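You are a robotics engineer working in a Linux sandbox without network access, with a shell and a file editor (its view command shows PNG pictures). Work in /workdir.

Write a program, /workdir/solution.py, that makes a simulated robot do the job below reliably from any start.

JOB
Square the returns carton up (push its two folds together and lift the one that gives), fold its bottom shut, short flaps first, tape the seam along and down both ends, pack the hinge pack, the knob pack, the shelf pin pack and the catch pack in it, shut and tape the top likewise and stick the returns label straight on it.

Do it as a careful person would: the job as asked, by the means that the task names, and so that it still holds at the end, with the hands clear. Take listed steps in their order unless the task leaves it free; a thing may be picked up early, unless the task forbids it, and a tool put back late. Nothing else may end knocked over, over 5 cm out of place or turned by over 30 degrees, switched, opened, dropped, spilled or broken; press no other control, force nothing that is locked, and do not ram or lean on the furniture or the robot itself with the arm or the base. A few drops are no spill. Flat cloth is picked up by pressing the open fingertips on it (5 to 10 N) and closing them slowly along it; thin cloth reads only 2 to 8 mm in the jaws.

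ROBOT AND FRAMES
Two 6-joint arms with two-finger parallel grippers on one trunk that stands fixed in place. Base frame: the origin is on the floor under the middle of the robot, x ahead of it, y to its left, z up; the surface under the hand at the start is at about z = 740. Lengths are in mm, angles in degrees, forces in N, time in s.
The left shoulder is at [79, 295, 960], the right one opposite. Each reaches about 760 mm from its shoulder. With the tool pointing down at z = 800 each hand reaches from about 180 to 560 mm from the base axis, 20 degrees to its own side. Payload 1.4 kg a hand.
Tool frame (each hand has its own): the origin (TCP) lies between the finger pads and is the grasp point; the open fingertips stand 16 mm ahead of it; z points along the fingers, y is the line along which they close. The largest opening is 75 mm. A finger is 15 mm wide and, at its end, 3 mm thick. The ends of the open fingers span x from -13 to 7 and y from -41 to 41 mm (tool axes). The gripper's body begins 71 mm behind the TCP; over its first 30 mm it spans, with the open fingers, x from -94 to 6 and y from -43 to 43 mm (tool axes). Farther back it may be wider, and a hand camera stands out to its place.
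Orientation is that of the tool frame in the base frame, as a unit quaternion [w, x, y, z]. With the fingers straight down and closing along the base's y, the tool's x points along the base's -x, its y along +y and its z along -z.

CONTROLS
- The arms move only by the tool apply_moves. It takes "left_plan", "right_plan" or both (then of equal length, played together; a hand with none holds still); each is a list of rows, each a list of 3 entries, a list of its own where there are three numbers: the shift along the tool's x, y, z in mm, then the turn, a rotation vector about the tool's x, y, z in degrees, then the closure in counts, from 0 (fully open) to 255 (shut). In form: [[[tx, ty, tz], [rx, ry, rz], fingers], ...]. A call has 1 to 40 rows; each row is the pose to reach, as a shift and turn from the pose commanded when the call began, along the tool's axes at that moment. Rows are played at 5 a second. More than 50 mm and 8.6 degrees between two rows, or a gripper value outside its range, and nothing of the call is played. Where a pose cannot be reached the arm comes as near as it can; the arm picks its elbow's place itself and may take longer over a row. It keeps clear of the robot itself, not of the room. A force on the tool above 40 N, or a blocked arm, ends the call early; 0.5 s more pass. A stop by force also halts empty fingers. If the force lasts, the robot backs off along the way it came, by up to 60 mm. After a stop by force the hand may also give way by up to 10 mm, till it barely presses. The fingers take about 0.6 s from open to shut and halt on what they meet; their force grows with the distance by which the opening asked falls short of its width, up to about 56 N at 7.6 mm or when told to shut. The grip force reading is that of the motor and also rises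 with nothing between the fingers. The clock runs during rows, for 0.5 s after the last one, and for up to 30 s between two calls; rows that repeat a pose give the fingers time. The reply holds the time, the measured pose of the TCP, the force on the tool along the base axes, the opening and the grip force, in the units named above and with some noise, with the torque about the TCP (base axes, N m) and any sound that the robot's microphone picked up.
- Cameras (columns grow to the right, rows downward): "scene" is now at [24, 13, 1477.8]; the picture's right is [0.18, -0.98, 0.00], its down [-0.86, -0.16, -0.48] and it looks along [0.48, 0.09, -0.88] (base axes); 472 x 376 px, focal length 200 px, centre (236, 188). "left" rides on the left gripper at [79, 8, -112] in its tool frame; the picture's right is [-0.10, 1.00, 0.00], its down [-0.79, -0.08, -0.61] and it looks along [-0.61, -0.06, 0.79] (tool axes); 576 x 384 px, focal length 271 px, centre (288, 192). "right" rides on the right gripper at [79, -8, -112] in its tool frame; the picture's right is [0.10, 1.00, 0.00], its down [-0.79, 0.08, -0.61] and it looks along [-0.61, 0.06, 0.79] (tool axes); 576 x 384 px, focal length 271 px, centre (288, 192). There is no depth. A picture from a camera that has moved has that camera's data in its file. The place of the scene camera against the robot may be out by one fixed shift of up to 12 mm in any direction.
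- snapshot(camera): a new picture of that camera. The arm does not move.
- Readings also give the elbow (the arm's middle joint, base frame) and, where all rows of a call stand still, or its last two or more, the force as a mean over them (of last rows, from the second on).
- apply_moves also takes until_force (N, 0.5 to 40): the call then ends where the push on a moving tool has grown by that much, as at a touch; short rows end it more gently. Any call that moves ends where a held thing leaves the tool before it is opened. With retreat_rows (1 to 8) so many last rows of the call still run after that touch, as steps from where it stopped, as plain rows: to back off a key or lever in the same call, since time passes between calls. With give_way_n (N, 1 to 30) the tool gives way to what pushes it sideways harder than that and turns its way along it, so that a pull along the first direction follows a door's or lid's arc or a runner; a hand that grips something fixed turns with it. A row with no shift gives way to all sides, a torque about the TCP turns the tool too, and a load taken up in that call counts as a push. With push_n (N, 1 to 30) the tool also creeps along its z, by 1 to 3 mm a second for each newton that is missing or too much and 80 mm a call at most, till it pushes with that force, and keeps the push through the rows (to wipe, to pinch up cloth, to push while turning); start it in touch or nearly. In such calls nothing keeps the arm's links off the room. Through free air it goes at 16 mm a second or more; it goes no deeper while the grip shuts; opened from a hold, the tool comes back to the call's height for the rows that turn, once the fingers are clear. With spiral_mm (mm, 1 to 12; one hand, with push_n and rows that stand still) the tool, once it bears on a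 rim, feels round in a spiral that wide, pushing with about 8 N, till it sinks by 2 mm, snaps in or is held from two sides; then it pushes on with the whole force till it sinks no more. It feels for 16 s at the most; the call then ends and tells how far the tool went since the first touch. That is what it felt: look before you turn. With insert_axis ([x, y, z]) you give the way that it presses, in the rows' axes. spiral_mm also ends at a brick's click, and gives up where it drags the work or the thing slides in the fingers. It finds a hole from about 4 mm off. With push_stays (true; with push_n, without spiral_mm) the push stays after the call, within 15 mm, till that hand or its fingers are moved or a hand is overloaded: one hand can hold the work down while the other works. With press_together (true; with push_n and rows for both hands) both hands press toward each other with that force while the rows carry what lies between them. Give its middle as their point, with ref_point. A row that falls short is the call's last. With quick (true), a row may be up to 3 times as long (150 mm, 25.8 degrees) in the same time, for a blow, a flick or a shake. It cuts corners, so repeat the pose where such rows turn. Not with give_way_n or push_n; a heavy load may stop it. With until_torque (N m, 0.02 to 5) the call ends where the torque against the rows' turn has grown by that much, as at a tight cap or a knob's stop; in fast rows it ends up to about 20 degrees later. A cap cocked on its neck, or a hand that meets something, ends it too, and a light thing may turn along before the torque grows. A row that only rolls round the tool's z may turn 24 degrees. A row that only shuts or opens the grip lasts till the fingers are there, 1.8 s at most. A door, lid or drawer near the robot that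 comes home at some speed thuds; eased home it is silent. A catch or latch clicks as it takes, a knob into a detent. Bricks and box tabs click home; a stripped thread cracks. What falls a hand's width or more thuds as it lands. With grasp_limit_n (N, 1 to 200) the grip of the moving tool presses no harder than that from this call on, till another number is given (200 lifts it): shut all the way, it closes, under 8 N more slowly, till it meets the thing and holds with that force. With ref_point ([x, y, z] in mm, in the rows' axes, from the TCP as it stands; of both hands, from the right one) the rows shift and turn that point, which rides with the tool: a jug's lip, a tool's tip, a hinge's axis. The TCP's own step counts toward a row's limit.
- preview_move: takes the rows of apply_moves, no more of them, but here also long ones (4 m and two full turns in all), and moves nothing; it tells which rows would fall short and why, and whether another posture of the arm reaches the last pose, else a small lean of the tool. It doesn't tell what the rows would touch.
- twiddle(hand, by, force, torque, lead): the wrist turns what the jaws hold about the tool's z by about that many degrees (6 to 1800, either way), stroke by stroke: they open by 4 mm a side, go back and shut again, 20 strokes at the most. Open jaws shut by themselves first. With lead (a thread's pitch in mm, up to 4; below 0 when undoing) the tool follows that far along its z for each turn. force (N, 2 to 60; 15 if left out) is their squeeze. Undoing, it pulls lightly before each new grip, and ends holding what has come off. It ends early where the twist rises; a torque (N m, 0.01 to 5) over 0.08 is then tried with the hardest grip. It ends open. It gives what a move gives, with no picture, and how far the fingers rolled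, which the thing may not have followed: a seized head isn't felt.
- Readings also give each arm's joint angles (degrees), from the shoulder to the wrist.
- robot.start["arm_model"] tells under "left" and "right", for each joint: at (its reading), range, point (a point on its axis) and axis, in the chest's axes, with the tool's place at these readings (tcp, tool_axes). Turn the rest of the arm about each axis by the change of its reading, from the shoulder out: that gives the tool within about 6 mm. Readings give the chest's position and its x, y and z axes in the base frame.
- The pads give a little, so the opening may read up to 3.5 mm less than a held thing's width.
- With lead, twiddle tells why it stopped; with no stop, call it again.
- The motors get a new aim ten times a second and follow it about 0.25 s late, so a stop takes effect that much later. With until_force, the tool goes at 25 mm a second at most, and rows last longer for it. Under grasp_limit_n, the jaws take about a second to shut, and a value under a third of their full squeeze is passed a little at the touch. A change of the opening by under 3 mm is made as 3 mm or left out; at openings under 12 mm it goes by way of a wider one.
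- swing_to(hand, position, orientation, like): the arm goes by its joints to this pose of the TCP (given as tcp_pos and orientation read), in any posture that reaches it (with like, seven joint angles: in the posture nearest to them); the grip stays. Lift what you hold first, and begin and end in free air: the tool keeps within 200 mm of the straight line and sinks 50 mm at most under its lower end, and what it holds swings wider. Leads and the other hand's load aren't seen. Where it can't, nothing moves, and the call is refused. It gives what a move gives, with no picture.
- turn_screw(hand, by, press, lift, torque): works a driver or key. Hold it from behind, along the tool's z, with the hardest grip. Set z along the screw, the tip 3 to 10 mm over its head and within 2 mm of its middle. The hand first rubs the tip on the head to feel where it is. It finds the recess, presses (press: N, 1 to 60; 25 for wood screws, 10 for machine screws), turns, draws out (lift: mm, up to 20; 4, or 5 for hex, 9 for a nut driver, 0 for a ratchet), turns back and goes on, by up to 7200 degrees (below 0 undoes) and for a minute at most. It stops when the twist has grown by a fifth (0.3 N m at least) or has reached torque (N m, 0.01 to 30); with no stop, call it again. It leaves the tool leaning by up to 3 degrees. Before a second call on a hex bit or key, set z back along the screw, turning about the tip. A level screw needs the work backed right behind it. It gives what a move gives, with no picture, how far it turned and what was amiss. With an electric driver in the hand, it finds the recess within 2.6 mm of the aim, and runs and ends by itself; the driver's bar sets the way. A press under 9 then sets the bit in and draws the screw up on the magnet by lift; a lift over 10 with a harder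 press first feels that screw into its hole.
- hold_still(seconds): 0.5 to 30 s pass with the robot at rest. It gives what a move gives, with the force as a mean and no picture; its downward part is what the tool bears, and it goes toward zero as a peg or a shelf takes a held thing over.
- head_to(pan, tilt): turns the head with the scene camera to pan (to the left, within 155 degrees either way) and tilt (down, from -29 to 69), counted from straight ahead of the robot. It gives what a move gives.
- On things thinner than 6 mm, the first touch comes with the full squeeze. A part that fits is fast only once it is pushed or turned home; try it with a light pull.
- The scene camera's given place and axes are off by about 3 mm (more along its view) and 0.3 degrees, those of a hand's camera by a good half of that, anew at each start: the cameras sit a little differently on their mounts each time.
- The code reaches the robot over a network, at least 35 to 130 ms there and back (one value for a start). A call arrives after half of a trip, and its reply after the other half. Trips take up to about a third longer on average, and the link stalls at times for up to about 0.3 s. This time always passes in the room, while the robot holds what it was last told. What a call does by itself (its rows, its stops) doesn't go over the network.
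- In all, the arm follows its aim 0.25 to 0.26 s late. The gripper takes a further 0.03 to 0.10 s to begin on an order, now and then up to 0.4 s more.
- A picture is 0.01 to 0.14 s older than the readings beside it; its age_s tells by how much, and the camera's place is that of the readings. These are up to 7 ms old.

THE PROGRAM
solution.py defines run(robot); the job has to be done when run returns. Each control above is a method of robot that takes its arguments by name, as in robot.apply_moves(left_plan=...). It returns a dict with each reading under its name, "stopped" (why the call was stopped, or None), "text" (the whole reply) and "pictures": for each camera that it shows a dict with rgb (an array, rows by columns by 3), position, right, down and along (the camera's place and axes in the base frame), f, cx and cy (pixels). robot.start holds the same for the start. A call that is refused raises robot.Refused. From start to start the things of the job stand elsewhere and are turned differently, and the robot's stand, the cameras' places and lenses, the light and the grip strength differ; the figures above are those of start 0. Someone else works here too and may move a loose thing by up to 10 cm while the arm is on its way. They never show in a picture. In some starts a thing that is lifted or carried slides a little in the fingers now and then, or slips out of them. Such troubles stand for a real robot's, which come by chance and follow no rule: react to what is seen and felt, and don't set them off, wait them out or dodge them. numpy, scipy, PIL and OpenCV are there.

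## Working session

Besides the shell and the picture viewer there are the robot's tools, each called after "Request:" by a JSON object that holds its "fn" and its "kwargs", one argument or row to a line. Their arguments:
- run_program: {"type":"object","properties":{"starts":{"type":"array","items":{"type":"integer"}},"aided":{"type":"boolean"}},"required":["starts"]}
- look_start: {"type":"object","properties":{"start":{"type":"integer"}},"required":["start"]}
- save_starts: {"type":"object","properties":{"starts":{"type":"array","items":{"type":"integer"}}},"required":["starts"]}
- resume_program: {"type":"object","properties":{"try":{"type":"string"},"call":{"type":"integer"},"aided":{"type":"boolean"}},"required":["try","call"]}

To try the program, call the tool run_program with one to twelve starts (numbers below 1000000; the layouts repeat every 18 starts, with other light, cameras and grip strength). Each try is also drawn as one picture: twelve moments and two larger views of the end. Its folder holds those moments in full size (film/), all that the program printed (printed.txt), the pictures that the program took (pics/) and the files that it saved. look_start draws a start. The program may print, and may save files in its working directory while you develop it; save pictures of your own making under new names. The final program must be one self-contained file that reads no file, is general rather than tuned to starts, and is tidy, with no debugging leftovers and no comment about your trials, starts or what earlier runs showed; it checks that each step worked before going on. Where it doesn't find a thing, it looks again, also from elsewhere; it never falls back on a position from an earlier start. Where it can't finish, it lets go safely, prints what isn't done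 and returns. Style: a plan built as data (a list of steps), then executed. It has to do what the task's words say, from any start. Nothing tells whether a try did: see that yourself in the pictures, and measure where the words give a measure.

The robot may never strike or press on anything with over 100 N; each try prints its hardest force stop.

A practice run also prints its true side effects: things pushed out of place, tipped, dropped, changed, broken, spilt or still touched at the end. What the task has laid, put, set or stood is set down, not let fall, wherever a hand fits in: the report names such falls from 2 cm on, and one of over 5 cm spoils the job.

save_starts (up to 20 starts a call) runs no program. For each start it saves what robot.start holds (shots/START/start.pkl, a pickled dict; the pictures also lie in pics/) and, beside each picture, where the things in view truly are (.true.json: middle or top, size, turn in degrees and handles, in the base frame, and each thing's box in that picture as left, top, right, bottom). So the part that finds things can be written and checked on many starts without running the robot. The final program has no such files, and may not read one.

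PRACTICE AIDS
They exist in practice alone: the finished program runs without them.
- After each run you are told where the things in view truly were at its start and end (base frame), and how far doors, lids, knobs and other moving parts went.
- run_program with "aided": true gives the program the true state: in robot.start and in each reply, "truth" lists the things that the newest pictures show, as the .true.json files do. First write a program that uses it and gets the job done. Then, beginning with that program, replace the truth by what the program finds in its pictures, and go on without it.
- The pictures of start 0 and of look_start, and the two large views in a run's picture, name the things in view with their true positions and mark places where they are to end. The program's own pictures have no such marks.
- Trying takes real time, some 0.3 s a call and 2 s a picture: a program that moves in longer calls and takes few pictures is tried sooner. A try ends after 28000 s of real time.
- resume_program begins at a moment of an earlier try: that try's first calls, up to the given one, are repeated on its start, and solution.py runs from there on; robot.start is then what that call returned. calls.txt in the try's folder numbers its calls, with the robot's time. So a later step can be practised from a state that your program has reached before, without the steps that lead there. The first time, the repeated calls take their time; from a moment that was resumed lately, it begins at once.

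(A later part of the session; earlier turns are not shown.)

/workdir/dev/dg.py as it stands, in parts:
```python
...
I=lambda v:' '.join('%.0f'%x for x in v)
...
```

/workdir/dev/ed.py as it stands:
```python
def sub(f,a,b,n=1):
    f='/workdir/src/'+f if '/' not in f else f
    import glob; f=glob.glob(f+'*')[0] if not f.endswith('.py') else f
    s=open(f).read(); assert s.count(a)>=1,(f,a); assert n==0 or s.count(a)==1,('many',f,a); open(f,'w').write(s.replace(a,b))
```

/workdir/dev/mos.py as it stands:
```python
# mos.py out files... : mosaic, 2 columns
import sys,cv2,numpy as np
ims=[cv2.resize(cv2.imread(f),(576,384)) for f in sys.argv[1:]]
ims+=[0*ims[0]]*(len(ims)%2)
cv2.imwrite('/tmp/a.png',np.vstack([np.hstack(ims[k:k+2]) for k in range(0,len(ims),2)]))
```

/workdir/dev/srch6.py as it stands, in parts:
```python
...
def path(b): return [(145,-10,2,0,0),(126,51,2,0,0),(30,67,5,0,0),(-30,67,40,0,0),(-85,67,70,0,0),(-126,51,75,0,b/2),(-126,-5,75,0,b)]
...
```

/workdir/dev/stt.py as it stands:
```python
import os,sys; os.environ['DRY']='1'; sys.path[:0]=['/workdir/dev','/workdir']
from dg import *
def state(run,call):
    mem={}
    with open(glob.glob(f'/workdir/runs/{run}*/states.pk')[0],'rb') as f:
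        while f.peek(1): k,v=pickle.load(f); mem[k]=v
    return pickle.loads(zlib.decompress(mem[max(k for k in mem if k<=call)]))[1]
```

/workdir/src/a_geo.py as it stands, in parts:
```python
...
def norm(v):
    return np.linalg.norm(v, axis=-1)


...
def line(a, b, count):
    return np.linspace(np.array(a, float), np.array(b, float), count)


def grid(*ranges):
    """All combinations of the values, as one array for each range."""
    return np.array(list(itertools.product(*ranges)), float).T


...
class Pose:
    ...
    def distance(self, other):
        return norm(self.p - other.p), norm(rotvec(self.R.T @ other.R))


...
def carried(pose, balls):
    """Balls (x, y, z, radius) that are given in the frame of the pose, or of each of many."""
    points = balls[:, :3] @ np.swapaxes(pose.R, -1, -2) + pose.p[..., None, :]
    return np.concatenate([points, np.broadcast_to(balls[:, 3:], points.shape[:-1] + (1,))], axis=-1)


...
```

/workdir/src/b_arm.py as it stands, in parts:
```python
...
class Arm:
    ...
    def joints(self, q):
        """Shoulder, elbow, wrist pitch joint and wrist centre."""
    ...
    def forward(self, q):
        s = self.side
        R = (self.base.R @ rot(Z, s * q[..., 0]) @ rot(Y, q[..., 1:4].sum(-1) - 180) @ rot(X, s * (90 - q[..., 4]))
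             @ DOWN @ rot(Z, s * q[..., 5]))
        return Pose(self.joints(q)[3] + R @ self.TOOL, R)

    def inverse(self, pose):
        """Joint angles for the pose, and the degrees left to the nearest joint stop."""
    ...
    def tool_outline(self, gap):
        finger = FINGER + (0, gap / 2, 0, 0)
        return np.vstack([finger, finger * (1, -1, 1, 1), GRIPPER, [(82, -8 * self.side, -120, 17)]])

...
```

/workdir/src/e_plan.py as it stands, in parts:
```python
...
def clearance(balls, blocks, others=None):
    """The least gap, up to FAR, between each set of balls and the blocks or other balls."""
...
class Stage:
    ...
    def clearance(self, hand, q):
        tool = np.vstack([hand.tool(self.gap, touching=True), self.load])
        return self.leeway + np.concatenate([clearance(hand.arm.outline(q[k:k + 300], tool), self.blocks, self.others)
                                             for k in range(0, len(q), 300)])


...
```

```bash
cd /workdir; python3 - <<'E'
import sys; sys.path.insert(0,'/workdir/dev')
from ed import sub
sub('i_','first, along, slew, side = grid((0, 10, 20, 30), range(-60, 61, 20), range(-80, 81, 10), (1, -1))','first, along, slew, side = grid((0, 10, 15, 20, 25, 30), range(-70, 71, 10), range(-80, 81, 5), (1, -1))')
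E
./mk - 0 0 4; WHY=@ LOUD=10 ./drall 1 2 5 10 17 0 | cut -c1-250;  PRE='g.tripping=True' ./mk 125_start63 264 5 6
```

```text
 1 park_gun 350 -660 20 slide 390 -260 -90  grip l stand the carton up: cost 62 room 16 18 28 35 53 38 38 36 33 20 clear 5 8 23 12 8 8 8 8 8 40 stand_up 430 -160 -86 aside END 50 136 done 
 2 park_gun 350 -660 20 slide 400 -200 -90  grip l stand the carton up: cost 55 room 13 17 20 28 50 39 38 36 30 10 clear 10 8 26 14 10 10 10 9 8 40 stand_up 430 -130 -86 aside END 50 140 done 
 5 park_gun 350 -660 20 slide 393 -177 -90  grip l stand the carton up: cost 64 room 10 14 17 25 47 43 42 39 37 24 clear 6 11 28 17 14 14 14 13 12 40 stand_up 430 -120 -82 aside END 43 116 done 
 10 park_gun 350 -660 20 slide 410 -200 -94  grip l stand the carton up: cost 44 room 12 15 21 30 53 39 38 36 30 10 clear 10 13 22 15 14 14 14 13 12 40 stand_up 430 -120 -86 aside END 50 135 done 
 17 park_gun 350 -660 20 slide 410 -240 -90  grip l stand the carton up: cost 36 room 22 24 30 38 58 44 44 41 36 19 clear 17 11 28 17 14 14 14 13 12 40 stand_up 430 -140 -82 aside END 50 137 done 
 0 park_gun 350 -660 20 slide 410 -210 -90  grip l stand the carton up: cost 36 room 18 21 25 33 54 43 42 39 37 24 clear 17 11 28 17 14 14 14 13 12 40 stand_up 430 -120 -82 aside END 50 135 done 
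```

Request:
{"fn": "resume_program", "kwargs": {
  "try": "125_start63",
  "call": 264,
  "aided": true
}}

```text
start 63: the program ran to its end; ended at 988 s after 220 calls; force stops 0; side effects: none; picture: runs/127_start63/film.png
truly, at the start (base frame, mm): returns carton middle [368.0, -105.0, 742.0], turned -84.0 degrees; hinge pack middle [299.0, 176.0, 760.0], turned 33.0 degrees; returns carton inside top [321.0, -110.0, 823.0], turned -84.0 degrees; knob pack middle [405.0, 278.0, 759.0], turned -152.0 degrees; shelf pin pack middle [564.0, -10.0, 755.0], turned -14.0 degrees; catch pack middle [417.0, 178.0, 757.0], turned 150.0 degrees; returns label middle [510.0, 120.0, 815.0], turned -90.0 degrees; returns carton left bottom flap middle [275.0, -85.0, 748.0], turned to 0.0 degrees (shut 90.0, open 0.0); returns carton front bottom flap middle [275.0, -115.0, 742.0], turned to 0.0 degrees (shut 90.0, open 0.0); returns carton left wall middle [365.0, -76.0, 748.0], turned to 2.0 degrees (shut 90.0, open 0.0); returns carton back bottom flap middle [291.0, -274.0, 751.0], turned to 0.0 degrees (shut 90.0, open 0.0); returns carton back wall middle [385.0, -264.0, 751.0], turned to 178.0 degrees (shut 90.0, open 0.0); returns carton left top flap middle [454.0, -66.0, 748.0], turned to 0.0 degrees (shut 90.0, open 0.0); returns carton front top flap middle [461.0, -96.0, 742.0], turned to 0.0 degrees (shut 90.0, open 0.0); returns carton back top flap middle [478.0, -255.0, 751.0], turned to 0.0 degrees (shut 90.0, open 0.0); label feeder middle [536.0, 120.0, 777.0], turned -90.0 degrees
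truly, at the end (base frame, mm): returns carton middle [348.0, -180.0, 874.0], turned -73.0 degrees; returns carton inside top [426.0, -156.0, 921.0], turned -73.0 degrees; shelf pin pack middle [564.0, -10.0, 755.0], turned -14.0 degrees; returns carton front bottom flap middle [378.0, -171.0, 952.0], turned to 52.7 degrees (shut 90.0, open 0.0); returns carton right bottom flap middle [449.0, -227.0, 924.0], turned to 88.8 degrees (shut 90.0, open 0.0); returns carton back bottom flap middle [475.0, -147.0, 952.0], turned to 52.7 degrees (shut 90.0, open 0.0); returns carton left bottom flap middle [404.0, -92.0, 924.0], turned to 88.8 degrees (shut 90.0, open 0.0)
truly, parts that move: returns carton left bottom flap turns from 90 (shut) to 0 (open) degrees: 0 at the start, -1.9 to 149.3 on the way, 88.8 at the end; returns carton front bottom flap turns from 90 (shut) to 0 (open) degrees: 0 at the start, -7.7 to 90.3 on the way, 52.7 at the end; returns carton left wall turns from 90 (shut) to 0 (open) degrees: 2 at the start, 2 to 135 on the way, 87.6 at the end; returns carton back bottom flap turns from 90 (shut) to 0 (open) degrees: 0 at the start, -21 to 90.3 on the way, 52.7 at the end; returns carton back wall turns from 90 (shut) to 0 (open) degrees: 178 at the start, 45 to 178 on the way, 92.4 at the end; returns carton left top flap turns from 90 (shut) to 0 (open) degrees: 0 at the start, 0 to 1.8 on the way, 1.3 at the end; returns carton front top flap turns from 90 (shut) to 0 (open) degrees: 0 at the start, -2.1 to 3.4 on the way, 0.1 at the end; returns carton back top flap turns from 90 (shut) to 0 (open) degrees: 0 at the start, -0.3 to 3.6 on the way, 0.5 at the end
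```

```bash
cd /workdir; ./lg 1 200 | head -60
```

```text
/workdir/runs/127_start63
STEP 5 tape the bottom 264
tape the bottom: trip
    anchor right 3 4 10 -> -0 -0 3 False
   look 272 s 0.72 carton 425 -156 872 y-72 [-1 88 88 79 73] moved 18 0
   look 273 s 0.73 carton 426 -158 872 y-72 [2 88 88 79 63] moved 2 0
   look 275 s 0.69 tape g 563 -517 789 y122 moved 321 116
== recovered at call 275, clock 484, real 28, cpu 11
  CLOSER 2 move the tape gun
  grip r move the tape gun: cost 1178 room 31 29 27 24 18 18 18 18 17 clear 53 53 53 53 42 53 53 53 42
   look 278 sr 0.78 tape g 562 -516 789 y122 ERR 1 1 -0|61 -67 -17 tilt90 moved 1 1
   look 283 sr 0.50 tape g 470 -520 769 y89 ERR 2 0 2|1 180 -0 tilt176 moved 20 102
   look 285 s 0.65 tape g 468 -522 769 y88 moved 20 103
   look 287 rs 0.64 tape g 470 -520 769 y90 ERR 2 0 2|1 180 -0 tilt176 moved 20 102
   look 290 rrs 0.62 tape g 470 -521 769 y90 ERR 2 -1 2|0 180 0 tilt176 moved 20 102
   look 293 lrrs 0.62 tape g 470 -521 769 y90 moved 20 102
    halt 303 ['left hand out of reach, approached as far as the arm can: row 20 (row 20: joint 4 at its end (1 is at the shoulder); short by 8.0 mm and 1.0 degrees)']
[304] l p=165 172 1470 e=0 0 0|0 0 0 F=0 0 1 g=75/0 q=-29 -33 75 -20 14 61
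    STOP 304 ["left hand out of reach, approached as far as the arm can: row 2 (row 2: the arm can't take that pose from this posture; short by 18.0 mm and 2.0 degrees)"]
[304] l p=165 172 1470 e=0 0 0|0 0 0 F=0 0 1 g=75/0 q=-29 -33 75 -20 14 61
    STOP 304 ["left hand out of reach, approached as far as the arm can: row 2 (row 2: the arm can't take that pose from this posture; short by 18.0 mm and 2.0 degrees)"]
tape the bottom: a move was cut short: left hand out of reach, approached as far as the arm can: row 2 (row 2: the arm can't take that pose from this posture; short by 18.0 mm and 2.0 degrees)
    anchor left 3 -4 1 -> 1 -2 0 False
   look 311 s 0.52 carton 425 -155 871 y-72 [-1 88 88 83 60] moved 2 0
   look 312 s 0.52 carton 426 -155 870 y-72 [-1 88 88 84 58] moved 3 0
    halt 330 ["right hand out of reach, approached as far as the arm can: row 4 (row 4: the arm would meet the robot's body; short by 4.0 mm and 4.0 degrees)"]
    halt 331 ["right hand out of reach, approached as far as the arm can: row 1 (row 1: the arm would meet the robot's body; short by 7.0 mm and 7.0 degrees)"]
    halt 332 ["right hand out of reach, approached as far as the arm can: row 1 (row 1: the arm would meet the robot's body; short by 6.0 mm and 7.0 degrees)"]
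    halt 333 ["right hand out of reach, approached as far as the arm can: row 1 (row 1: the arm would meet the robot's body; short by 6.0 mm and 7.0 degrees)"]
    halt 334 ["right hand out of reach, approached as far as the arm can: row 1 (row 1: the arm would meet the robot's body; short by 7.0 mm and 7.0 degrees)"]
    halt 335 ["right hand out of reach, approached as far as the arm can: row 1 (row 1: the arm would meet the robot's body; short by 6.0 mm and 7.0 degrees)"]
    halt 336 ["right hand out of reach, approached as far as the arm can: row 1 (row 1: the arm would meet the robot's body; short by 6.0 mm and 7.0 degrees)"]
    halt 337 ["right hand out of reach, approached as far as the arm can: row 1 (row 1: the arm would meet the robot's body; short by 6.0 mm and 7.0 degrees)"]
    halt 338 ["right hand out of reach, approached as far as the arm can: row 1 (row 1: the arm would meet the robot's body; short by 6.0 mm and 7.0 degrees)"]
    halt 339 ["right hand out of reach, approached as far as the arm can: row 1 (row 1: the arm would meet the robot's body; short by 6.0 mm and 7.0 degrees)"]
    halt 340 ["right hand out of reach, approached as far as the arm can: row 1 (row 1: the arm would meet the robot's body; short by 6.0 mm and 7.0 degrees)"]
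    halt 341 ["right hand out of reach, approached as far as the arm can: row 1 (row 1: the arm would meet the robot's body; short by 6.0 mm and 7.0 degrees)"]
[342] r p=237 -280 912 e=0 0 0|0 0 0 F=0 -0 0 g=75/0 q=18 -25 139 51 107 17
    STOP 342 ["right hand out of reach, approached as far as the arm can: row 1 (row 1: the arm would meet the robot's body; short by 6.0 mm and 7.0 degrees)"]
[342] r p=237 -280 912 e=0 0 0|0 0 0 F=0 -0 0 g=75/0 q=18 -25 139 51 107 17
    STOP 342 ["right hand out of reach, approached as far as the arm can: row 1 (row 1: the arm would meet the robot's body; short by 6.0 mm and 7.0 degrees)"]
[342] r p=237 -280 912 e=0 0 0|0 0 0 F=0 -0 0 g=75/0 q=18 -25 139 51 107 17
    STOP 342 ["right hand out of reach, approached as far as the arm can: row 1 (row 1: the arm would meet the robot's body; short by 6.0 mm and 7.0 degrees)"]
[342] r p=237 -280 912 e=0 0 0|0 0 0 F=0 -0 0 g=75/0 q=18 -25 139 51 107 17
    STOP 342 ["right hand out of reach, approached as far as the arm can: row 1 (row 1: the arm would meet the robot's body; short by 6.0 mm and 7.0 degrees)"]
[342] r p=237 -280 912 e=0 0 0|0 0 0 F=0 -0 0 g=75/0 q=18 -25 139 51 107 17
    STOP 342 ["right hand out of reach, approached as far as the arm can: row 1 (row 1: the arm would meet the robot's body; short by 6.0 mm and 7.0 degrees)"]
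[342] r p=237 -280 912 e=0 0 0|0 0 0 F=0 -0 0 g=75/0 q=18 -25 139 51 107 17
    STOP 342 ["right hand out of reach, approached as far as the arm can: row 1 (row 1: the arm would meet the robot's body; short by 6.0 mm and 7.0 degrees)"]
[342] r p=237 -280 912 e=0 0 0|0 0 0 F=0 -0 0 g=75/0 q=18 -25 139 51 107 17
    STOP 342 ["right hand out of reach, approached as far as the arm can: row 1 (row 1: the arm would meet the robot's body; short by 6.0 mm and 7.0 degrees)"]
[342] r p=237 -280 912 e=0 0 0|0 0 0 F=0 -0 0 g=75/0 q=18 -25 139 51 107 17
    STOP 342 ["right hand out of reach, approached as far as the arm can: row 1 (row 1: the arm would meet the robot's body; short by 6.0 mm and 7.0 degrees)"]
[342] r p=237 -280 912 e=0 0 0|0 0 0 F=0 -0 0 g=75/0 q=18 -25 139 51 107 17
    STOP 342 ["right hand out of reach, approached as far as the arm can: row 1 (row 1: the arm would meet the robot's body; short by 6.0 mm and 7.0 degrees)"]
[342] r p=237 -280 912 e=0 0 0|0 0 0 F=0 -0 0 g=75/0 q=18 -25 139 51 107 17
    STOP 342 ["right hand out of reach, approached as far as the arm can: row 1 (row 1: the arm would meet the robot's body; short by 6.0 mm and 7.0 degrees)"]
[342] r p=237 -280 912 e=0 0 0|0 0 0 F=0 -0 0 g=75/0 q=18 -25 139 51 107 17
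    STOP 342 ["right hand out of reach, approached as far as the arm can: row 1 (row 1: the arm would meet the robot's body; short by 6.0 mm and 7.0 degrees)"]
[342] r p=237 -280 912 e=0 0 0|0 0 0 F=0 -0 0 g=75/0 q=18 -25 139 51 107 17
```

```bash
cd /workdir; cat > /tmp/t.py <<'E'
import sys,os; sys.path.insert(0,'/workdir/dev'); os.environ['DRY']='1'
from stt import *
for k in list(range(291,305))+list(range(322,333)):
    s=state('127',k); h=s['left' if k<310 else 'right']; print(k,I(h.q),'| aim',I(h.arm.inverse(h.aim.pose)[0]),'| sent',I(h.nominal.inverse(h.sent)[0]),I(h.sent.p))
print(s['left'].offset,s['right'].offset)
E
python3 /tmp/t.py; ls runs/127_start63/pics | grep png | tr '\n' ' ' | cut -c1-400
```

```text
291 -21 -38 89 51 68 2 | aim -0 -30 75 60 90 -0 | sent -1 -30 74 61 90 1 294 300 1300
292 21 44 67 51 70 98 | aim 20 44 71 53 74 97 | sent 20 43 71 55 73 98 499 47 891
293 21 44 67 51 70 98 | aim 20 44 71 53 74 97 | sent 20 43 71 55 73 98 499 47 891
294 57 28 91 70 126 48 | aim 58 29 93 74 126 48 | sent 57 29 93 76 126 49 278 95 907
295 57 28 91 70 126 48 | aim 58 29 93 74 126 48 | sent 57 29 93 76 126 49 278 95 907
296 -8 -34 142 37 57 78 | aim -6 -35 135 48 63 74 | sent -7 -35 135 50 63 75 286 213 1015
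297 -8 -34 142 37 57 78 | aim -6 -35 135 48 63 74 | sent -7 -35 135 50 63 75 286 213 1015
298 -5 -29 151 31 50 94 | aim -6 -32 146 44 55 89 | sent -7 -32 146 46 55 90 268 193 968
299 -5 -29 151 31 50 94 | aim -6 -32 146 44 55 89 | sent -7 -32 146 46 55 90 268 193 968
300 -5 -29 151 31 50 94 | aim -6 -32 146 44 55 89 | sent -7 -32 146 46 55 90 268 193 968
301 52 9 134 -30 98 -103 | aim 53 7 135 -23 99 -104 | sent 52 7 135 -22 99 -103 395 -18 962
302 52 9 134 -30 98 -103 | aim 53 7 135 -23 99 -104 | sent 52 7 135 -22 99 -103 395 -18 962
303 52 9 134 -30 98 -103 | aim 53 7 135 -23 99 -104 | sent 52 7 135 -22 99 -103 395 -18 962
304 -29 -33 75 -20 14 61 | aim -28 -33 76 -22 14 60 | sent -29 -33 75 -21 14 61 179 171 1468
322 1 -30 74 59 92 -1 | aim 0 -30 75 60 90 0 | sent 1 -30 75 58 91 -2 300 -302 1312
323 38 34 76 47 45 33 | aim 37 35 75 50 43 35 | sent 38 35 75 48 44 33 334 87 981
324 38 34 76 47 45 33 | aim 37 35 75 50 43 35 | sent 38 35 75 48 44 33 334 87 981
325 -50 6 148 24 20 100 | aim -51 6 148 24 19 104 | sent -50 6 148 22 20 102 336 -363 941
326 -50 6 148 24 20 100 | aim -51 6 148 24 19 104 | sent -50 6 148 22 20 102 336 -363 941
327 -84 -2 137 22 44 106 | aim -85 -2 137 23 44 109 | sent -84 -2 137 21 45 107 239 -589 954
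328 -84 -2 137 22 44 106 | aim -85 -2 137 23 44 109 | sent -84 -2 137 21 45 107 239 -589 954
329 -84 -2 137 22 44 106 | aim -85 -2 137 23 44 109 | sent -84 -2 137 21 45 107 239 -589 954
330 -84 -2 137 22 44 106 | aim -85 -2 137 23 44 109 | sent -84 -2 137 21 45 107 239 -589 954
331 -84 -2 137 22 44 106 | aim -85 -2 137 23 44 109 | sent -84 -2 137 21 45 107 239 -589 954
332 -84 -2 137 22 44 106 | aim -85 -2 137 23 44 109 | sent -84 -2 137 21 45 107 239 -589 954
[ 0.5  0.3  0.3 -1.9  0.4 -0.8] [-0.7  0.3  0.1  1.5 -1.4  1.8]
308_scene.png 309_scene.png 310_scene.png 311_scene.png 313_scene.png 314_right.png 318_scene.png 319_right.png 321_scene.png 323_right.png 327_right.png 331_left.png 334_left.png 336_left.png 338_left.png 341_left.png 350_scene.png 351_scene.png 353_left.png 355_left.png 357_left.png 360_left.png 364_right.png 366_right.png 368_right.png 385_right.png 387_scene.png 394_scene.png 395_scene.png 397
```

```bash
cd /workdir; cat > /tmp/t.py <<'E'
import sys,os; sys.path.insert(0,'/workdir/dev'); os.environ['DRY']='1'
from stt import *
for run,ks in (('125_start68',(235,247)),('125_start75',(647,659)),('125_start63',(263,275)),('125_start61',(340,355))):
  for k in ks:
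    s=state(run,k); h=s['left']; print(run,k,I(h.q),'| sent',I(h.nominal.inverse(h.sent)[0]),I(h.sent.distance(h.nominal.forward(h.q))))
a=Arm('right')
def info(q,gap=75):
    q=vec(*q); t=carried(a.forward(q),a.tool_outline(gap)); sh,el,*_=a.joints(q)
    d=norm(t[:,:2]-a.base.p[:2])-t[:,3]; k=d.argmin()
    up=line(sh,el,12); du=(norm(t[:,None,:3]-up)-t[:,None,3]).min()
    print(I(q),'axis',I([d.min()]),'at',I(t[k]),'upper',I([du]),'trunk',I([clearance(t,[b]) for b in TRUNK]),'x min',I(t[t[:,0].argmin()]))
info((18,-25,139,51,107,17))
for v in VIEWS['right']: info(v)
for f in np.linspace(0,1,6): info(vec(*VIEWS['right'][2])*(1-f)+f*vec(*VIEWS['right'][3]))
E
python3 /tmp/t.py; grep -h "out of reach" runs/1[0-2]*/log.txt runs/124*/printed.txt | grep -o "(row [0-9]*: [^;]*" | sed 's/(row [0-9]*: //' | sort | uniq -c; grep -v "halt\|STOP\|^\[" runs/127_start63/log.txt | tail -22 | cut -c1-170
```

```text
125_start68 235 39 35 70 46 67 -40 | sent 39 37 70 52 71 -39 34 8
125_start68 247 -27 -38 91 46 62 3 | sent 1 -30 74 57 92 1 43 7
125_start75 647 44 47 66 49 68 -46 | sent 44 47 69 51 70 -46 35 6
125_start75 659 -21 -36 86 52 69 1 | sent 0 -30 74 61 91 1 29 6
125_start63 263 45 36 68 51 76 -23 | sent 45 37 70 56 77 -23 34 7
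125_start63 275 -21 -38 89 51 68 2 | sent -1 -30 74 61 90 1 28 7
125_start61 340 0 -30 75 60 91 2 | sent 0 -30 75 61 91 3 3 1
125_start61 355 0 -30 75 60 91 2 | sent 0 -30 75 61 91 3 3 1
18 -25 139 51 107 17 axis 55 at 123 -264 1000 17 upper 48 trunk 40 40 40 x min 123 -264 1000 17
38 35 75 48 44 33 axis 335 at 284 -29 1050 17 upper 209 trunk 40 40 40 x min 284 -29 1050 17
-50 6 148 22 20 102 axis 169 at 221 -351 878 0 upper 164 trunk 40 40 40 x min 198 -464 955 30
-84 -2 137 21 45 107 axis 227 at 87 -555 1025 30 upper 209 trunk 40 40 40 x min 87 -555 1025 30
15 27 97 77 137 39 axis 207 at 272 -227 996 17 upper 149 trunk 40 40 40 x min 272 -227 996 17
78 -35 145 74 150 -40 axis 71 at 147 -291 1133 17 upper 84 trunk 40 40 40 x min 84 -188 1075 30
42 15 116 23 75 -105 axis 315 at 316 -69 1033 30 upper 266 trunk 40 40 40 x min 256 -44 911 0
-8 4 111 63 80 -23 axis 167 at 229 -372 1041 17 upper 142 trunk 40 40 40 x min 229 -372 1041 17
-84 -2 137 21 45 107 axis 227 at 87 -555 1025 30 upper 209 trunk 40 40 40 x min 87 -555 1025 30
-64 4 129 32 63 93 axis 240 at 171 -513 896 0 upper 222 trunk 40 40 40 x min 171 -513 896 0
-44 10 121 43 82 80 axis 239 at 265 -422 923 0 upper 223 trunk 40 40 40 x min 208 -509 910 0
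-25 15 113 55 100 66 axis 226 at 266 -393 920 0 upper 207 trunk 40 40 40 x min 266 -497 934 0
-5 21 105 66 119 53 axis 225 at 299 -258 970 17 upper 189 trunk 40 40 40 x min 282 -374 953 0
15 27 97 77 137 39 axis 207 at 272 -227 996 17 upper 149 trunk 40 40 40 x min 272 -227 996 17
      2 joint 4 at its end (1 is at the shoulder)
      6 the arm can't take that pose from this posture
     42 the arm would meet the other arm
    113 the arm would meet the robot's body
   look 312 s 0.52 carton 426 -155 870 y-72 [-1 88 88 84 58] moved 3 0
    anchor right -0 -1 1 -> 0 -1 -0 False
   look 347 llllrrrrs 0.53 carton 424 -157 874 y-73 [2 88 90 78 53] moved 3 1
tape the bottom: the carton is not to be seen
   look 354 s 0.52 carton 425 -155 871 y-72 [-1 88 88 83 60] moved 2 0
   look 355 s 0.52 carton 425 -155 871 y-72 [-0 88 88 85 58] moved 3 0
    anchor right -0 -3 0 -> -0 -1 0 False
   look 390 llllrrrrs 0.53 carton 424 -156 874 y-73 [2 88 89 79 53] moved 3 1
tape the bottom: the carton is not to be seen
   look 397 s 0.53 carton 425 -155 871 y-72 [-1 88 88 80 60] moved 3 0
   look 398 s 0.56 carton 426 -155 870 y-72 [-1 88 88 84 59] moved 3 0
    anchor right -0 -4 -1 -> -0 -1 -1 False
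   look 433 llllrrrrs 0.53 carton 424 -157 874 y-73 [2 88 89 79 53] moved 3 1
tape the bottom: the carton is not to be seen
   look 440 s 0.53 carton 425 -155 871 y-72 [-1 88 88 80 60] moved 3 0
   look 441 s 0.51 carton 426 -155 870 y-72 [-1 88 88 84 59] moved 3 0
    anchor right -0 -3 0 -> 0 -1 -1 False
   look 476 llllrrrrs 0.53 carton 424 -156 874 y-73 [2 88 90 79 53] moved 3 1
tape the bottom: the carton is not to be seen
STEP 15 take the hands away 476
== free_hands at call 482, clock 985, real 641, cpu 155
END 482 985 NOT DONE tape the bottom
```

```bash
cd /workdir; P=runs/127_start63/pics; python3 dev/mos.py $P/319_right.png $P/323_right.png
```

```text
(no output)
```

View /tmp/a.png

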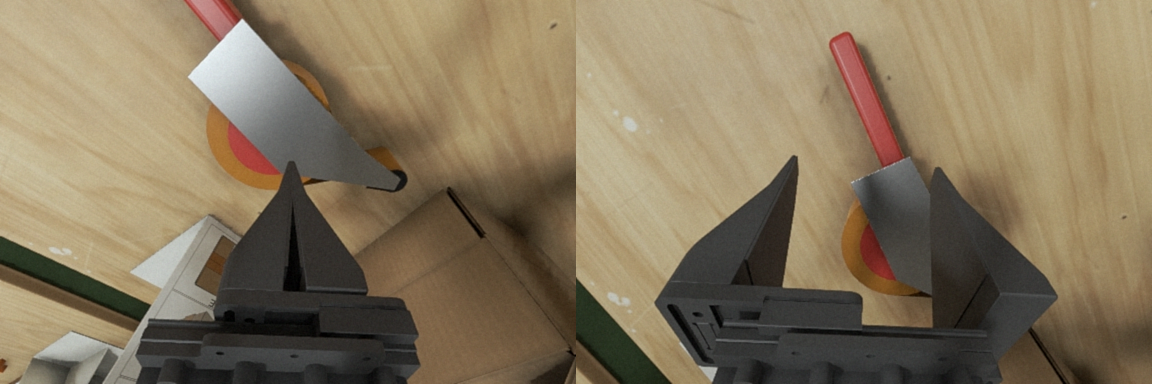

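```bash
cd /workdir && wc -l src/* && cat src/head.txt && cat src/c_rig.py
```

```text
      0 src/__pycache__
    181 src/a_geo.py
    114 src/b_arm.py
    179 src/c_rig.py
    193 src/d_things.py
    203 src/e_plan.py
    180 src/f_see.py
    181 src/g_fit.py
    248 src/h_look.py
      3 src/head.txt
    937 src/i_steps.py
    107 src/j_run.py
   2526 totalwc: src/__pycache__: Is a directory
```

```bash
cd /workdir && cat src/b_arm.py && cat src/d_things.py
```

```text
from a_geo import *


# ---------------------------------------------------------------- the arms

TIP = vec(-1, 0, 16)


def finger_outline():
    """Points on the edges of one finger, whose pad lies in the plane y = 0."""
    levels = [(16, -8, 7, 3), (0, -25, 8, 7), (-20, -45, 9, 14), (-35, -66, 10, 22), (-48, -95, 10, 30),
              (-66, -95, 10, 30)]
    points = []
    for a, b in zip(levels, levels[1:]):
        for z, back, front, thick in line(a, b, 3)[:2]:
            for x in np.linspace(back, front, 2 + int((front - back) / 30)):
                points += [(x, 0, z, 0), (x, thick, z, 0)]
    return np.array(points)


FINGER = finger_outline()
GRIPPER = np.array([(x, y, -78, 8) for x in np.linspace(-86, -2, 5) for y in np.linspace(-37, 37, 4)]
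                   + [(-44, 0, z, 30) for z in (-105, -125, -145, -166)] + [(-82, 0, -98, 14)]
                   + [(x, 0, -123, 5) for x in (0, 15, 30, 45, 60)], float)


class Arm:
    """Closed-form kinematics of one arm. Joint angles are in degrees; arrays of postures are allowed."""
    LOW = vec(-148, -88, 2, -88, 2, -118)
    HIGH = vec(173, 118, 175, 88, 178, 118)
    HUB, UPPER, FORE, CRANK, WRIST = 19.9, 264.1, 252.3, 13.82, 74.0
    TOOL = vec(43.95, 0, 166.3)
    # Degrees for each N m: how far the motors give, and how far the links bend beyond the motors' readings.
    GIVE, FLEX = vec(0.29, 0.16, 0.2, 2.9, 3.8, 4.8), vec(0.05, 0.04, 0.07, 0.5, 0.8, 0.8)

    def __init__(self, hand):
        self.side = 1 if hand == "right" else -1
        self.base = Pose((60, -300 * self.side, 959.6))

    def joints(self, q):
        """Shoulder, elbow, wrist pitch joint and wrist centre."""
        out = rot(Z, self.side * q[..., 0])[..., 0]
        pitch = np.cumsum(q[..., 1:4], axis=-1) - (0, self.CRANK, 0)
        points = [out * self.HUB]
        for k, length in enumerate((self.UPPER, self.FORE, self.WRIST)):
            points.append(points[-1] + length * (out * sind(pitch[..., k, None]) + Z * cosd(pitch[..., k, None])))
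        return [self.base @ point for point in points]

    def forward(self, q):
        s = self.side
        R = (self.base.R @ rot(Z, s * q[..., 0]) @ rot(Y, q[..., 1:4].sum(-1) - 180) @ rot(X, s * (90 - q[..., 4]))
             @ DOWN @ rot(Z, s * q[..., 5]))
        return Pose(self.joints(q)[3] + R @ self.TOOL, R)

    def inverse(self, pose):
        """Joint angles for the pose, and the degrees left to the nearest joint stop."""
        s, pose = self.side, self.base.inv() @ pose
        w = pose.p - pose.R @ self.TOOL
        swing = heading(w)
        R = rot(Z, -swing) @ pose.R
        yaw = np.degrees(np.arcsin(np.clip(R[..., 1, 2], -1, 1)))
        pitch = atan2d(R[..., 0, 2], R[..., 2, 2]) % 360
        r = norm(w[..., :2]) - self.HUB - self.WRIST * sind(pitch)
        z = w[..., 2] - self.WRIST * cosd(pitch)
        c = (r * r + z * z - self.UPPER ** 2 - self.FORE ** 2) / (2 * self.UPPER * self.FORE)
        bend = np.degrees(np.arccos(np.clip(c, -1, 1)))
        upper = atan2d(r, z) - atan2d(self.FORE * sind(bend), self.UPPER + self.FORE * cosd(bend))
        elbow = bend + self.CRANK
        q = np.stack([s * swing, upper, elbow, pitch - upper - elbow, 90 - s * yaw,
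                      s * atan2d(R[..., 1, 0], R[..., 1, 1])], axis=-1)
        return q, self.room(q) - 200 * np.maximum(0, c - 1)

    def room(self, q):
        return np.minimum(np.minimum(q - self.LOW, self.HIGH - q).min(axis=-1), q[..., 2] - self.CRANK - 15)

    def torques(self, q, points, forces):
        """The torque about each joint (columns) of each force at its point (rows)."""
        s = self.side
        shoulder, elbow, wrist, centre = self.joints(q)
        swing = rot(Z, s * q[0])
        nod = swing @ rot(Y, q[1:4].sum() - 180)
        turns = np.array([s * Z, *[swing @ Y] * 3, -s * nod @ X, -s * nod @ rot(X, s * (90 - q[4])) @ Z])
        levers = np.array(points)[:, None] - (self.base.p, shoulder, elbow, wrist, centre, centre)
        return (np.cross(levers, np.array(forces)[:, None]) * turns).sum(axis=-1) / 1000

    def sag(self, q):
        """How far the links bend under their own weight."""
        points = *self.joints(q)[1:], self.forward(q) @ (-37, 0, -111)
        borne = np.arange(6) < vec(2, 3, 4, 6)[:, None]
        return self.FLEX * (self.torques(q, points, np.outer((-12, -9, -4, -9), Z)) * borne).sum(axis=0)

    def tool_outline(self, gap):
        finger = FINGER + (0, gap / 2, 0, 0)
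        return np.vstack([finger, finger * (1, -1, 1, 1), GRIPPER, [(82, -8 * self.side, -120, 17)]])

    def parts(self, q, gap):
        """The arm and its fingers, as sets of balls whose hulls cover them."""
        finger = FINGER + (0, gap / 2, 0, 0)
        rack = np.array([(x, y, -56, 2) for x in (-90, 12) for y in (-gap / 2 - 33, gap / 2 + 33)])
        parts = [finger, finger * (1, -1, 1, 1), rack, *np.split(self.tool_outline(gap)[2 * len(finger):], (20, 25))]
        return [carried(self.forward(q), part) for part in parts] + np.split(self.outline(q, finger[:0]), (4, 12))

    def outline(self, q, tool):
        """Balls that cover the arm's links, after those that ride with the tool."""
        shoulder, elbow, wrist, centre = self.joints(q)
        hinge = rot(Z, self.side * q[..., 0])[..., 1]
        back = np.cross(hinge, centre - wrist) / -self.WRIST
        crank = elbow + 0.2 * (wrist - elbow) + 0.24 * np.cross(wrist - elbow, hinge)
        points = np.concatenate([line(shoulder, elbow, 6)[2:], [crank], line(elbow, wrist, 8)[1:],
                                 line(wrist + 30 * back, centre + 65 * back, 3), [centre + 35 * back]])
        points = np.moveaxis(points, 0, -2)
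        radii = np.broadcast_to(np.r_[[45] * 4, 59, np.linspace(72, 45, 7), [34] * 3, 30], points.shape[:-1])
        links = np.concatenate([points, radii[..., None]], axis=-1)
        return np.concatenate([carried(self.forward(q), tool), links], axis=-2)
from c_rig import *


# ---------------------------------------------------------------- the things of the job

TABLE = 740.0
TRUNK = [Block(Pose((30, 0, 885)), (240, 810, 30)), Block(Pose((15, 5, 1200)), (40, 40, 640)),
         Block(Pose((30, 0, 785)), (260, 880, 170))]
WIDE_TRUNK = Block(TRUNK[0].pose, 2 * TRUNK[0].half + 30)


def box(middle, size, sides=4):
    return Block(Pose(middle), size, sides)


class Thing:
    """Something on the table. In its own frame, the blocks parts cover it, and the edges of the blocks shown are
    those that pictures show. It has its colour about its point mark, and on the whole no less yellowness than pallor.
    One without a colour is looked for within its range (middle, reach). Its looks may be turned by up to turn,
    and a share sure of its edges has to be seen."""
    parts = shown = colour = None
    mark, turn, weight, balance = np.zeros(3), 180, 0.0, np.zeros(3)
    spread, sure, pallor, misses = (8, 8, 6), 0.68, -np.inf, 0

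    def __init__(self, name, pose):
        self.name, self.pose = name, pose

    def at(self, pose):
        twin = copy.copy(self)
        twin.pose = pose
        return twin

    def changed(self, x):
        return self.at(self.pose.turned(Z, x[2], self.pose.p) + (x[0], x[1], 0))

    def variants(self):
        """The ways in which it may lie after a fall."""
        return [self]

    def settle(self):
        """Takes the pose that it falls into when it is let go."""

    def blocks(self):
        return [block.at(self.pose) for block in self.parts]

    def looks(self):
        return [block.at(self.pose) for block in self.shown] if self.shown else self.blocks()

    def balls(self, spacing=25.0):
        return np.vstack([block.balls(spacing) for block in self.blocks()])


class Table(Thing):
    """The table, and the wall along its left edge."""
    parts = [box((0, 0, -50), (900, 2000, 100)), box((0, 720, 300), (1400, 100, 1200))]
    shown, turn, sure, range = [box((0, 0, -12), (700, 1300, 24))], 3, 0.5, ((500, -180), 300)


class Leaflet(Thing):
    shown = [Block(Pose((0, -20, 2), rot(X, -30)), (420, 3, 300))]
    parts = shown + [box((0, 30, 0), (420, 60, 130))]
    colour, turn = (0.28, -0.19, -0.23), 45


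class Feeder(Thing):
    LABEL = box((0, -26.5, 38), (76, 114, 0.4))
    shown = [box((0, 3.5, -0.5), (119, 107, 73)), LABEL]
    parts = [shown[0], box((0, -67, 0), (92, 40, 78))]
    colour = (-0.47, -0.25, -0.32)


class Pack(Thing):
    turn, squeeze = 90, 22

    def __init__(self, name, size, colour):
        super().__init__(name, Pose(Z * (TABLE + size[2] / 2)))
        self.size, self.width, self.colour, self.parts = vec(*size), size[1], colour, [box((0, 0, 0), size)]

    def variants(self):
        length, width, height = sorted(self.size, reverse=True)
        packs = [Pack(self.name, size, self.colour)
                 for size in ((length, width, height), (length, height, width), (width, height, length))]
        return [pack.at(level(*self.pose.p[:2], pack.pose.p[2], self.pose.yaw)) for pack in packs]


class Label(Thing):
    """Its origin is where it is held. As an obstacle it is as thick as its free end may droop."""
    parts, shown, width = [box((0, 43, -25), (76, 114, 50))], [box((0, 43, 0), (76, 114, 0.4))], 0
    colour, mark, sure = (0.4, -0.21, -0.26), vec(0, 43, 0), 0.5


class Gun(Thing):
    """x runs from the handle to the roller, and z is up while the gun lies on its side plate.

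    After a fall it may rest at another roll about x. RESTS has the pitch, the height and the handle's width for each."""
    ROLLER, TAPE, HANDLE = vec(141, -50.5, 0), vec(36.5, 9, 0), vec(-93, -18.5, 0)
    RESTS = {0: (0, 29, 22), 180: (0, 29, 22), 90: (6.4, 46.5, 33), -90: (21.2, 48.7, 33)}
    weight, balance, width, squeeze, roll = 5.0, vec(10, -5, 0), 22, 200, 0
    parts = [box((-90, -18.5, 0), (129, 22, 34)), box((36, 9, 0), (109, 72, 58)), box((36, 9, 0), (72, 109, 58)),
             box((108, -22, 0), (36, 50, 58)), box((141, -45, 0), (24, 35, 58))]
    shown = [box((36.5, 9, 1.3), (107, 107, 47.5), 24), box((36.5, 9, 25.3), (72, 72, 0.4), 18),
             box((140.5, -51, 1.5), (24, 24, 51), 10), Block(Pose((-93.5, -18.5, 0), rot(Y, 90)), (33, 22, 121), 8)]
    colour, mark = (-0.1, 0.55, -0.21), vec(36, 9, 25)

    def rolled(self, roll):
        pitch, height, width = self.RESTS[roll]
        twin = self.at(level(*self.pose.p[:2], TABLE + height, self.pose.yaw) @ Pose(R=rot(Y, -pitch) @ rot(X, roll)))
        twin.roll, twin.width, twin.mark = roll, width, Gun.HANDLE if roll else Gun.mark
        return twin

    def variants(self):
        return [self.rolled(roll) for roll in self.RESTS]

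    def settle(self):
        vars(self).update(vars(max(self.variants(), key=lambda twin: twin.pose.R[2] @ self.pose.R[2])))


class Carton(Thing):
    """x runs along the seam, z toward the upper end; the origin is midway between the walls.

    lean is the angle by which it is out of square, with the wall at +y shifted toward +x.
    angles holds how far each flap (end, kind, side) is folded in; taped tells whether the upper ones are fixed."""
    FLAP, SPAN = 81.0, (150, 216)
    SHORT, LONG = 0, 1
    sure, pallor, taped, range = 0.56, -0.06, False, ((330, -180), 270)

    def __init__(self, name):
        super().__init__(name, Pose(Z * (TABLE + 6.5), rot(X, 90)))
        self.lean, self.guesses = 88.0, []
        self.angles = {key: 0.0 for key in itertools.product((1, -1), (self.SHORT, self.LONG), (1, -1))}

    @property
    def stands(self):
        return self.pose.R[2, 2] > 0.9

    @property
    def spread(self):
        return (8, 8, 5, 2, 12, 5, 5, 5, 5)[:3 if self.lean > 83 else 9 if self.stands else 5]

    def at(self, pose):
        twin = super().at(pose)
        twin.angles = dict(self.angles)
        return twin

    def changed(self, x):
        """After x, y and the turn may come changes of the height, the lean and the upper flaps' angles."""
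        twin, (rise, lean, *flaps) = super().changed(x), np.r_[x[3:], np.zeros(9 - len(x))]
        twin.lean += lean
        lying, u = abs(self.pose.R[2, 1]), self.pose.R[:, 0]
        twin.pose += Z * rise + lying * 80 * (Z * (cosd(twin.lean) - cosd(self.lean)) + u * (sind(twin.lean) - sind(self.lean)))
        for key, angle in zip(self.angles, [] if self.taped else flaps):
            twin.angles[key] += angle
        return twin

    def variants(self):
        return [self, *self.guesses]

    def sheared(self, lean, fixed=-1):
        """The lying carton with another lean, and its lower wall (-1) or its upper wall (1) over the same spot."""
        twin = self.changed(vec(0, 0, 0, 0, lean - self.lean))
        return twin.at(twin.pose + (fixed + 1) * (self.pose.p - twin.pose.p) * (1, 1, 0))

    def folded(self, kind):
        """The lesser angle of a pair of flaps of the upper end."""
        return min(self.angles[1, kind, side] for side in (1, -1))

    def wall(self, kind, side):
        """A wall's frame: the origin is in its middle, x is the carton's z, z its outward normal."""
        slanted = rot(Z, -self.lean)
        out = side * (slanted @ X, Y)[kind]
        middle = side * (110 * X, slanted @ Y * 80)[kind] + 2 * out
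        return self.pose @ Pose(middle, np.column_stack([Z, np.cross(out, Z), out]))

    def flap(self, end, kind, side, angle=None):
        """A flap's frame: the origin is mid-hinge, x runs out along it, z is its outward normal."""
        angle = self.angles[end, kind, side] if angle is None else angle
        return self.wall(kind, side) @ Pose(X * end * (49, 53)[kind], rot(Z, 90 - 90 * end) @ rot(Y, angle))

    def leaf(self, key, angle=None):
        return Block(self.flap(*key, angle) @ Pose(X * self.FLAP / 2), (self.FLAP, self.SPAN[key[1]], 4))

    def fold(self, kind, angle, end=1):
        self.angles.update({(end, kind, side): angle for side in (1, -1)})

    def flip(self):
        """Counts the other end as the upper one."""
        self.pose, self.taped = self.pose @ Pose(R=rot(X, 180)), False
        self.angles = {(end, kind, side): self.angles[-end, kind, side * (1 - 2 * kind)] for end, kind, side in self.angles}

    def blocks(self, *without):
        walls = [Block(self.wall(kind, side), ((98, 164, 4), (106, 224, 4))[kind])
                 for kind in (self.SHORT, self.LONG) for side in (1, -1)]
        return walls + [self.leaf(key) for key in self.angles if key not in without]
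```

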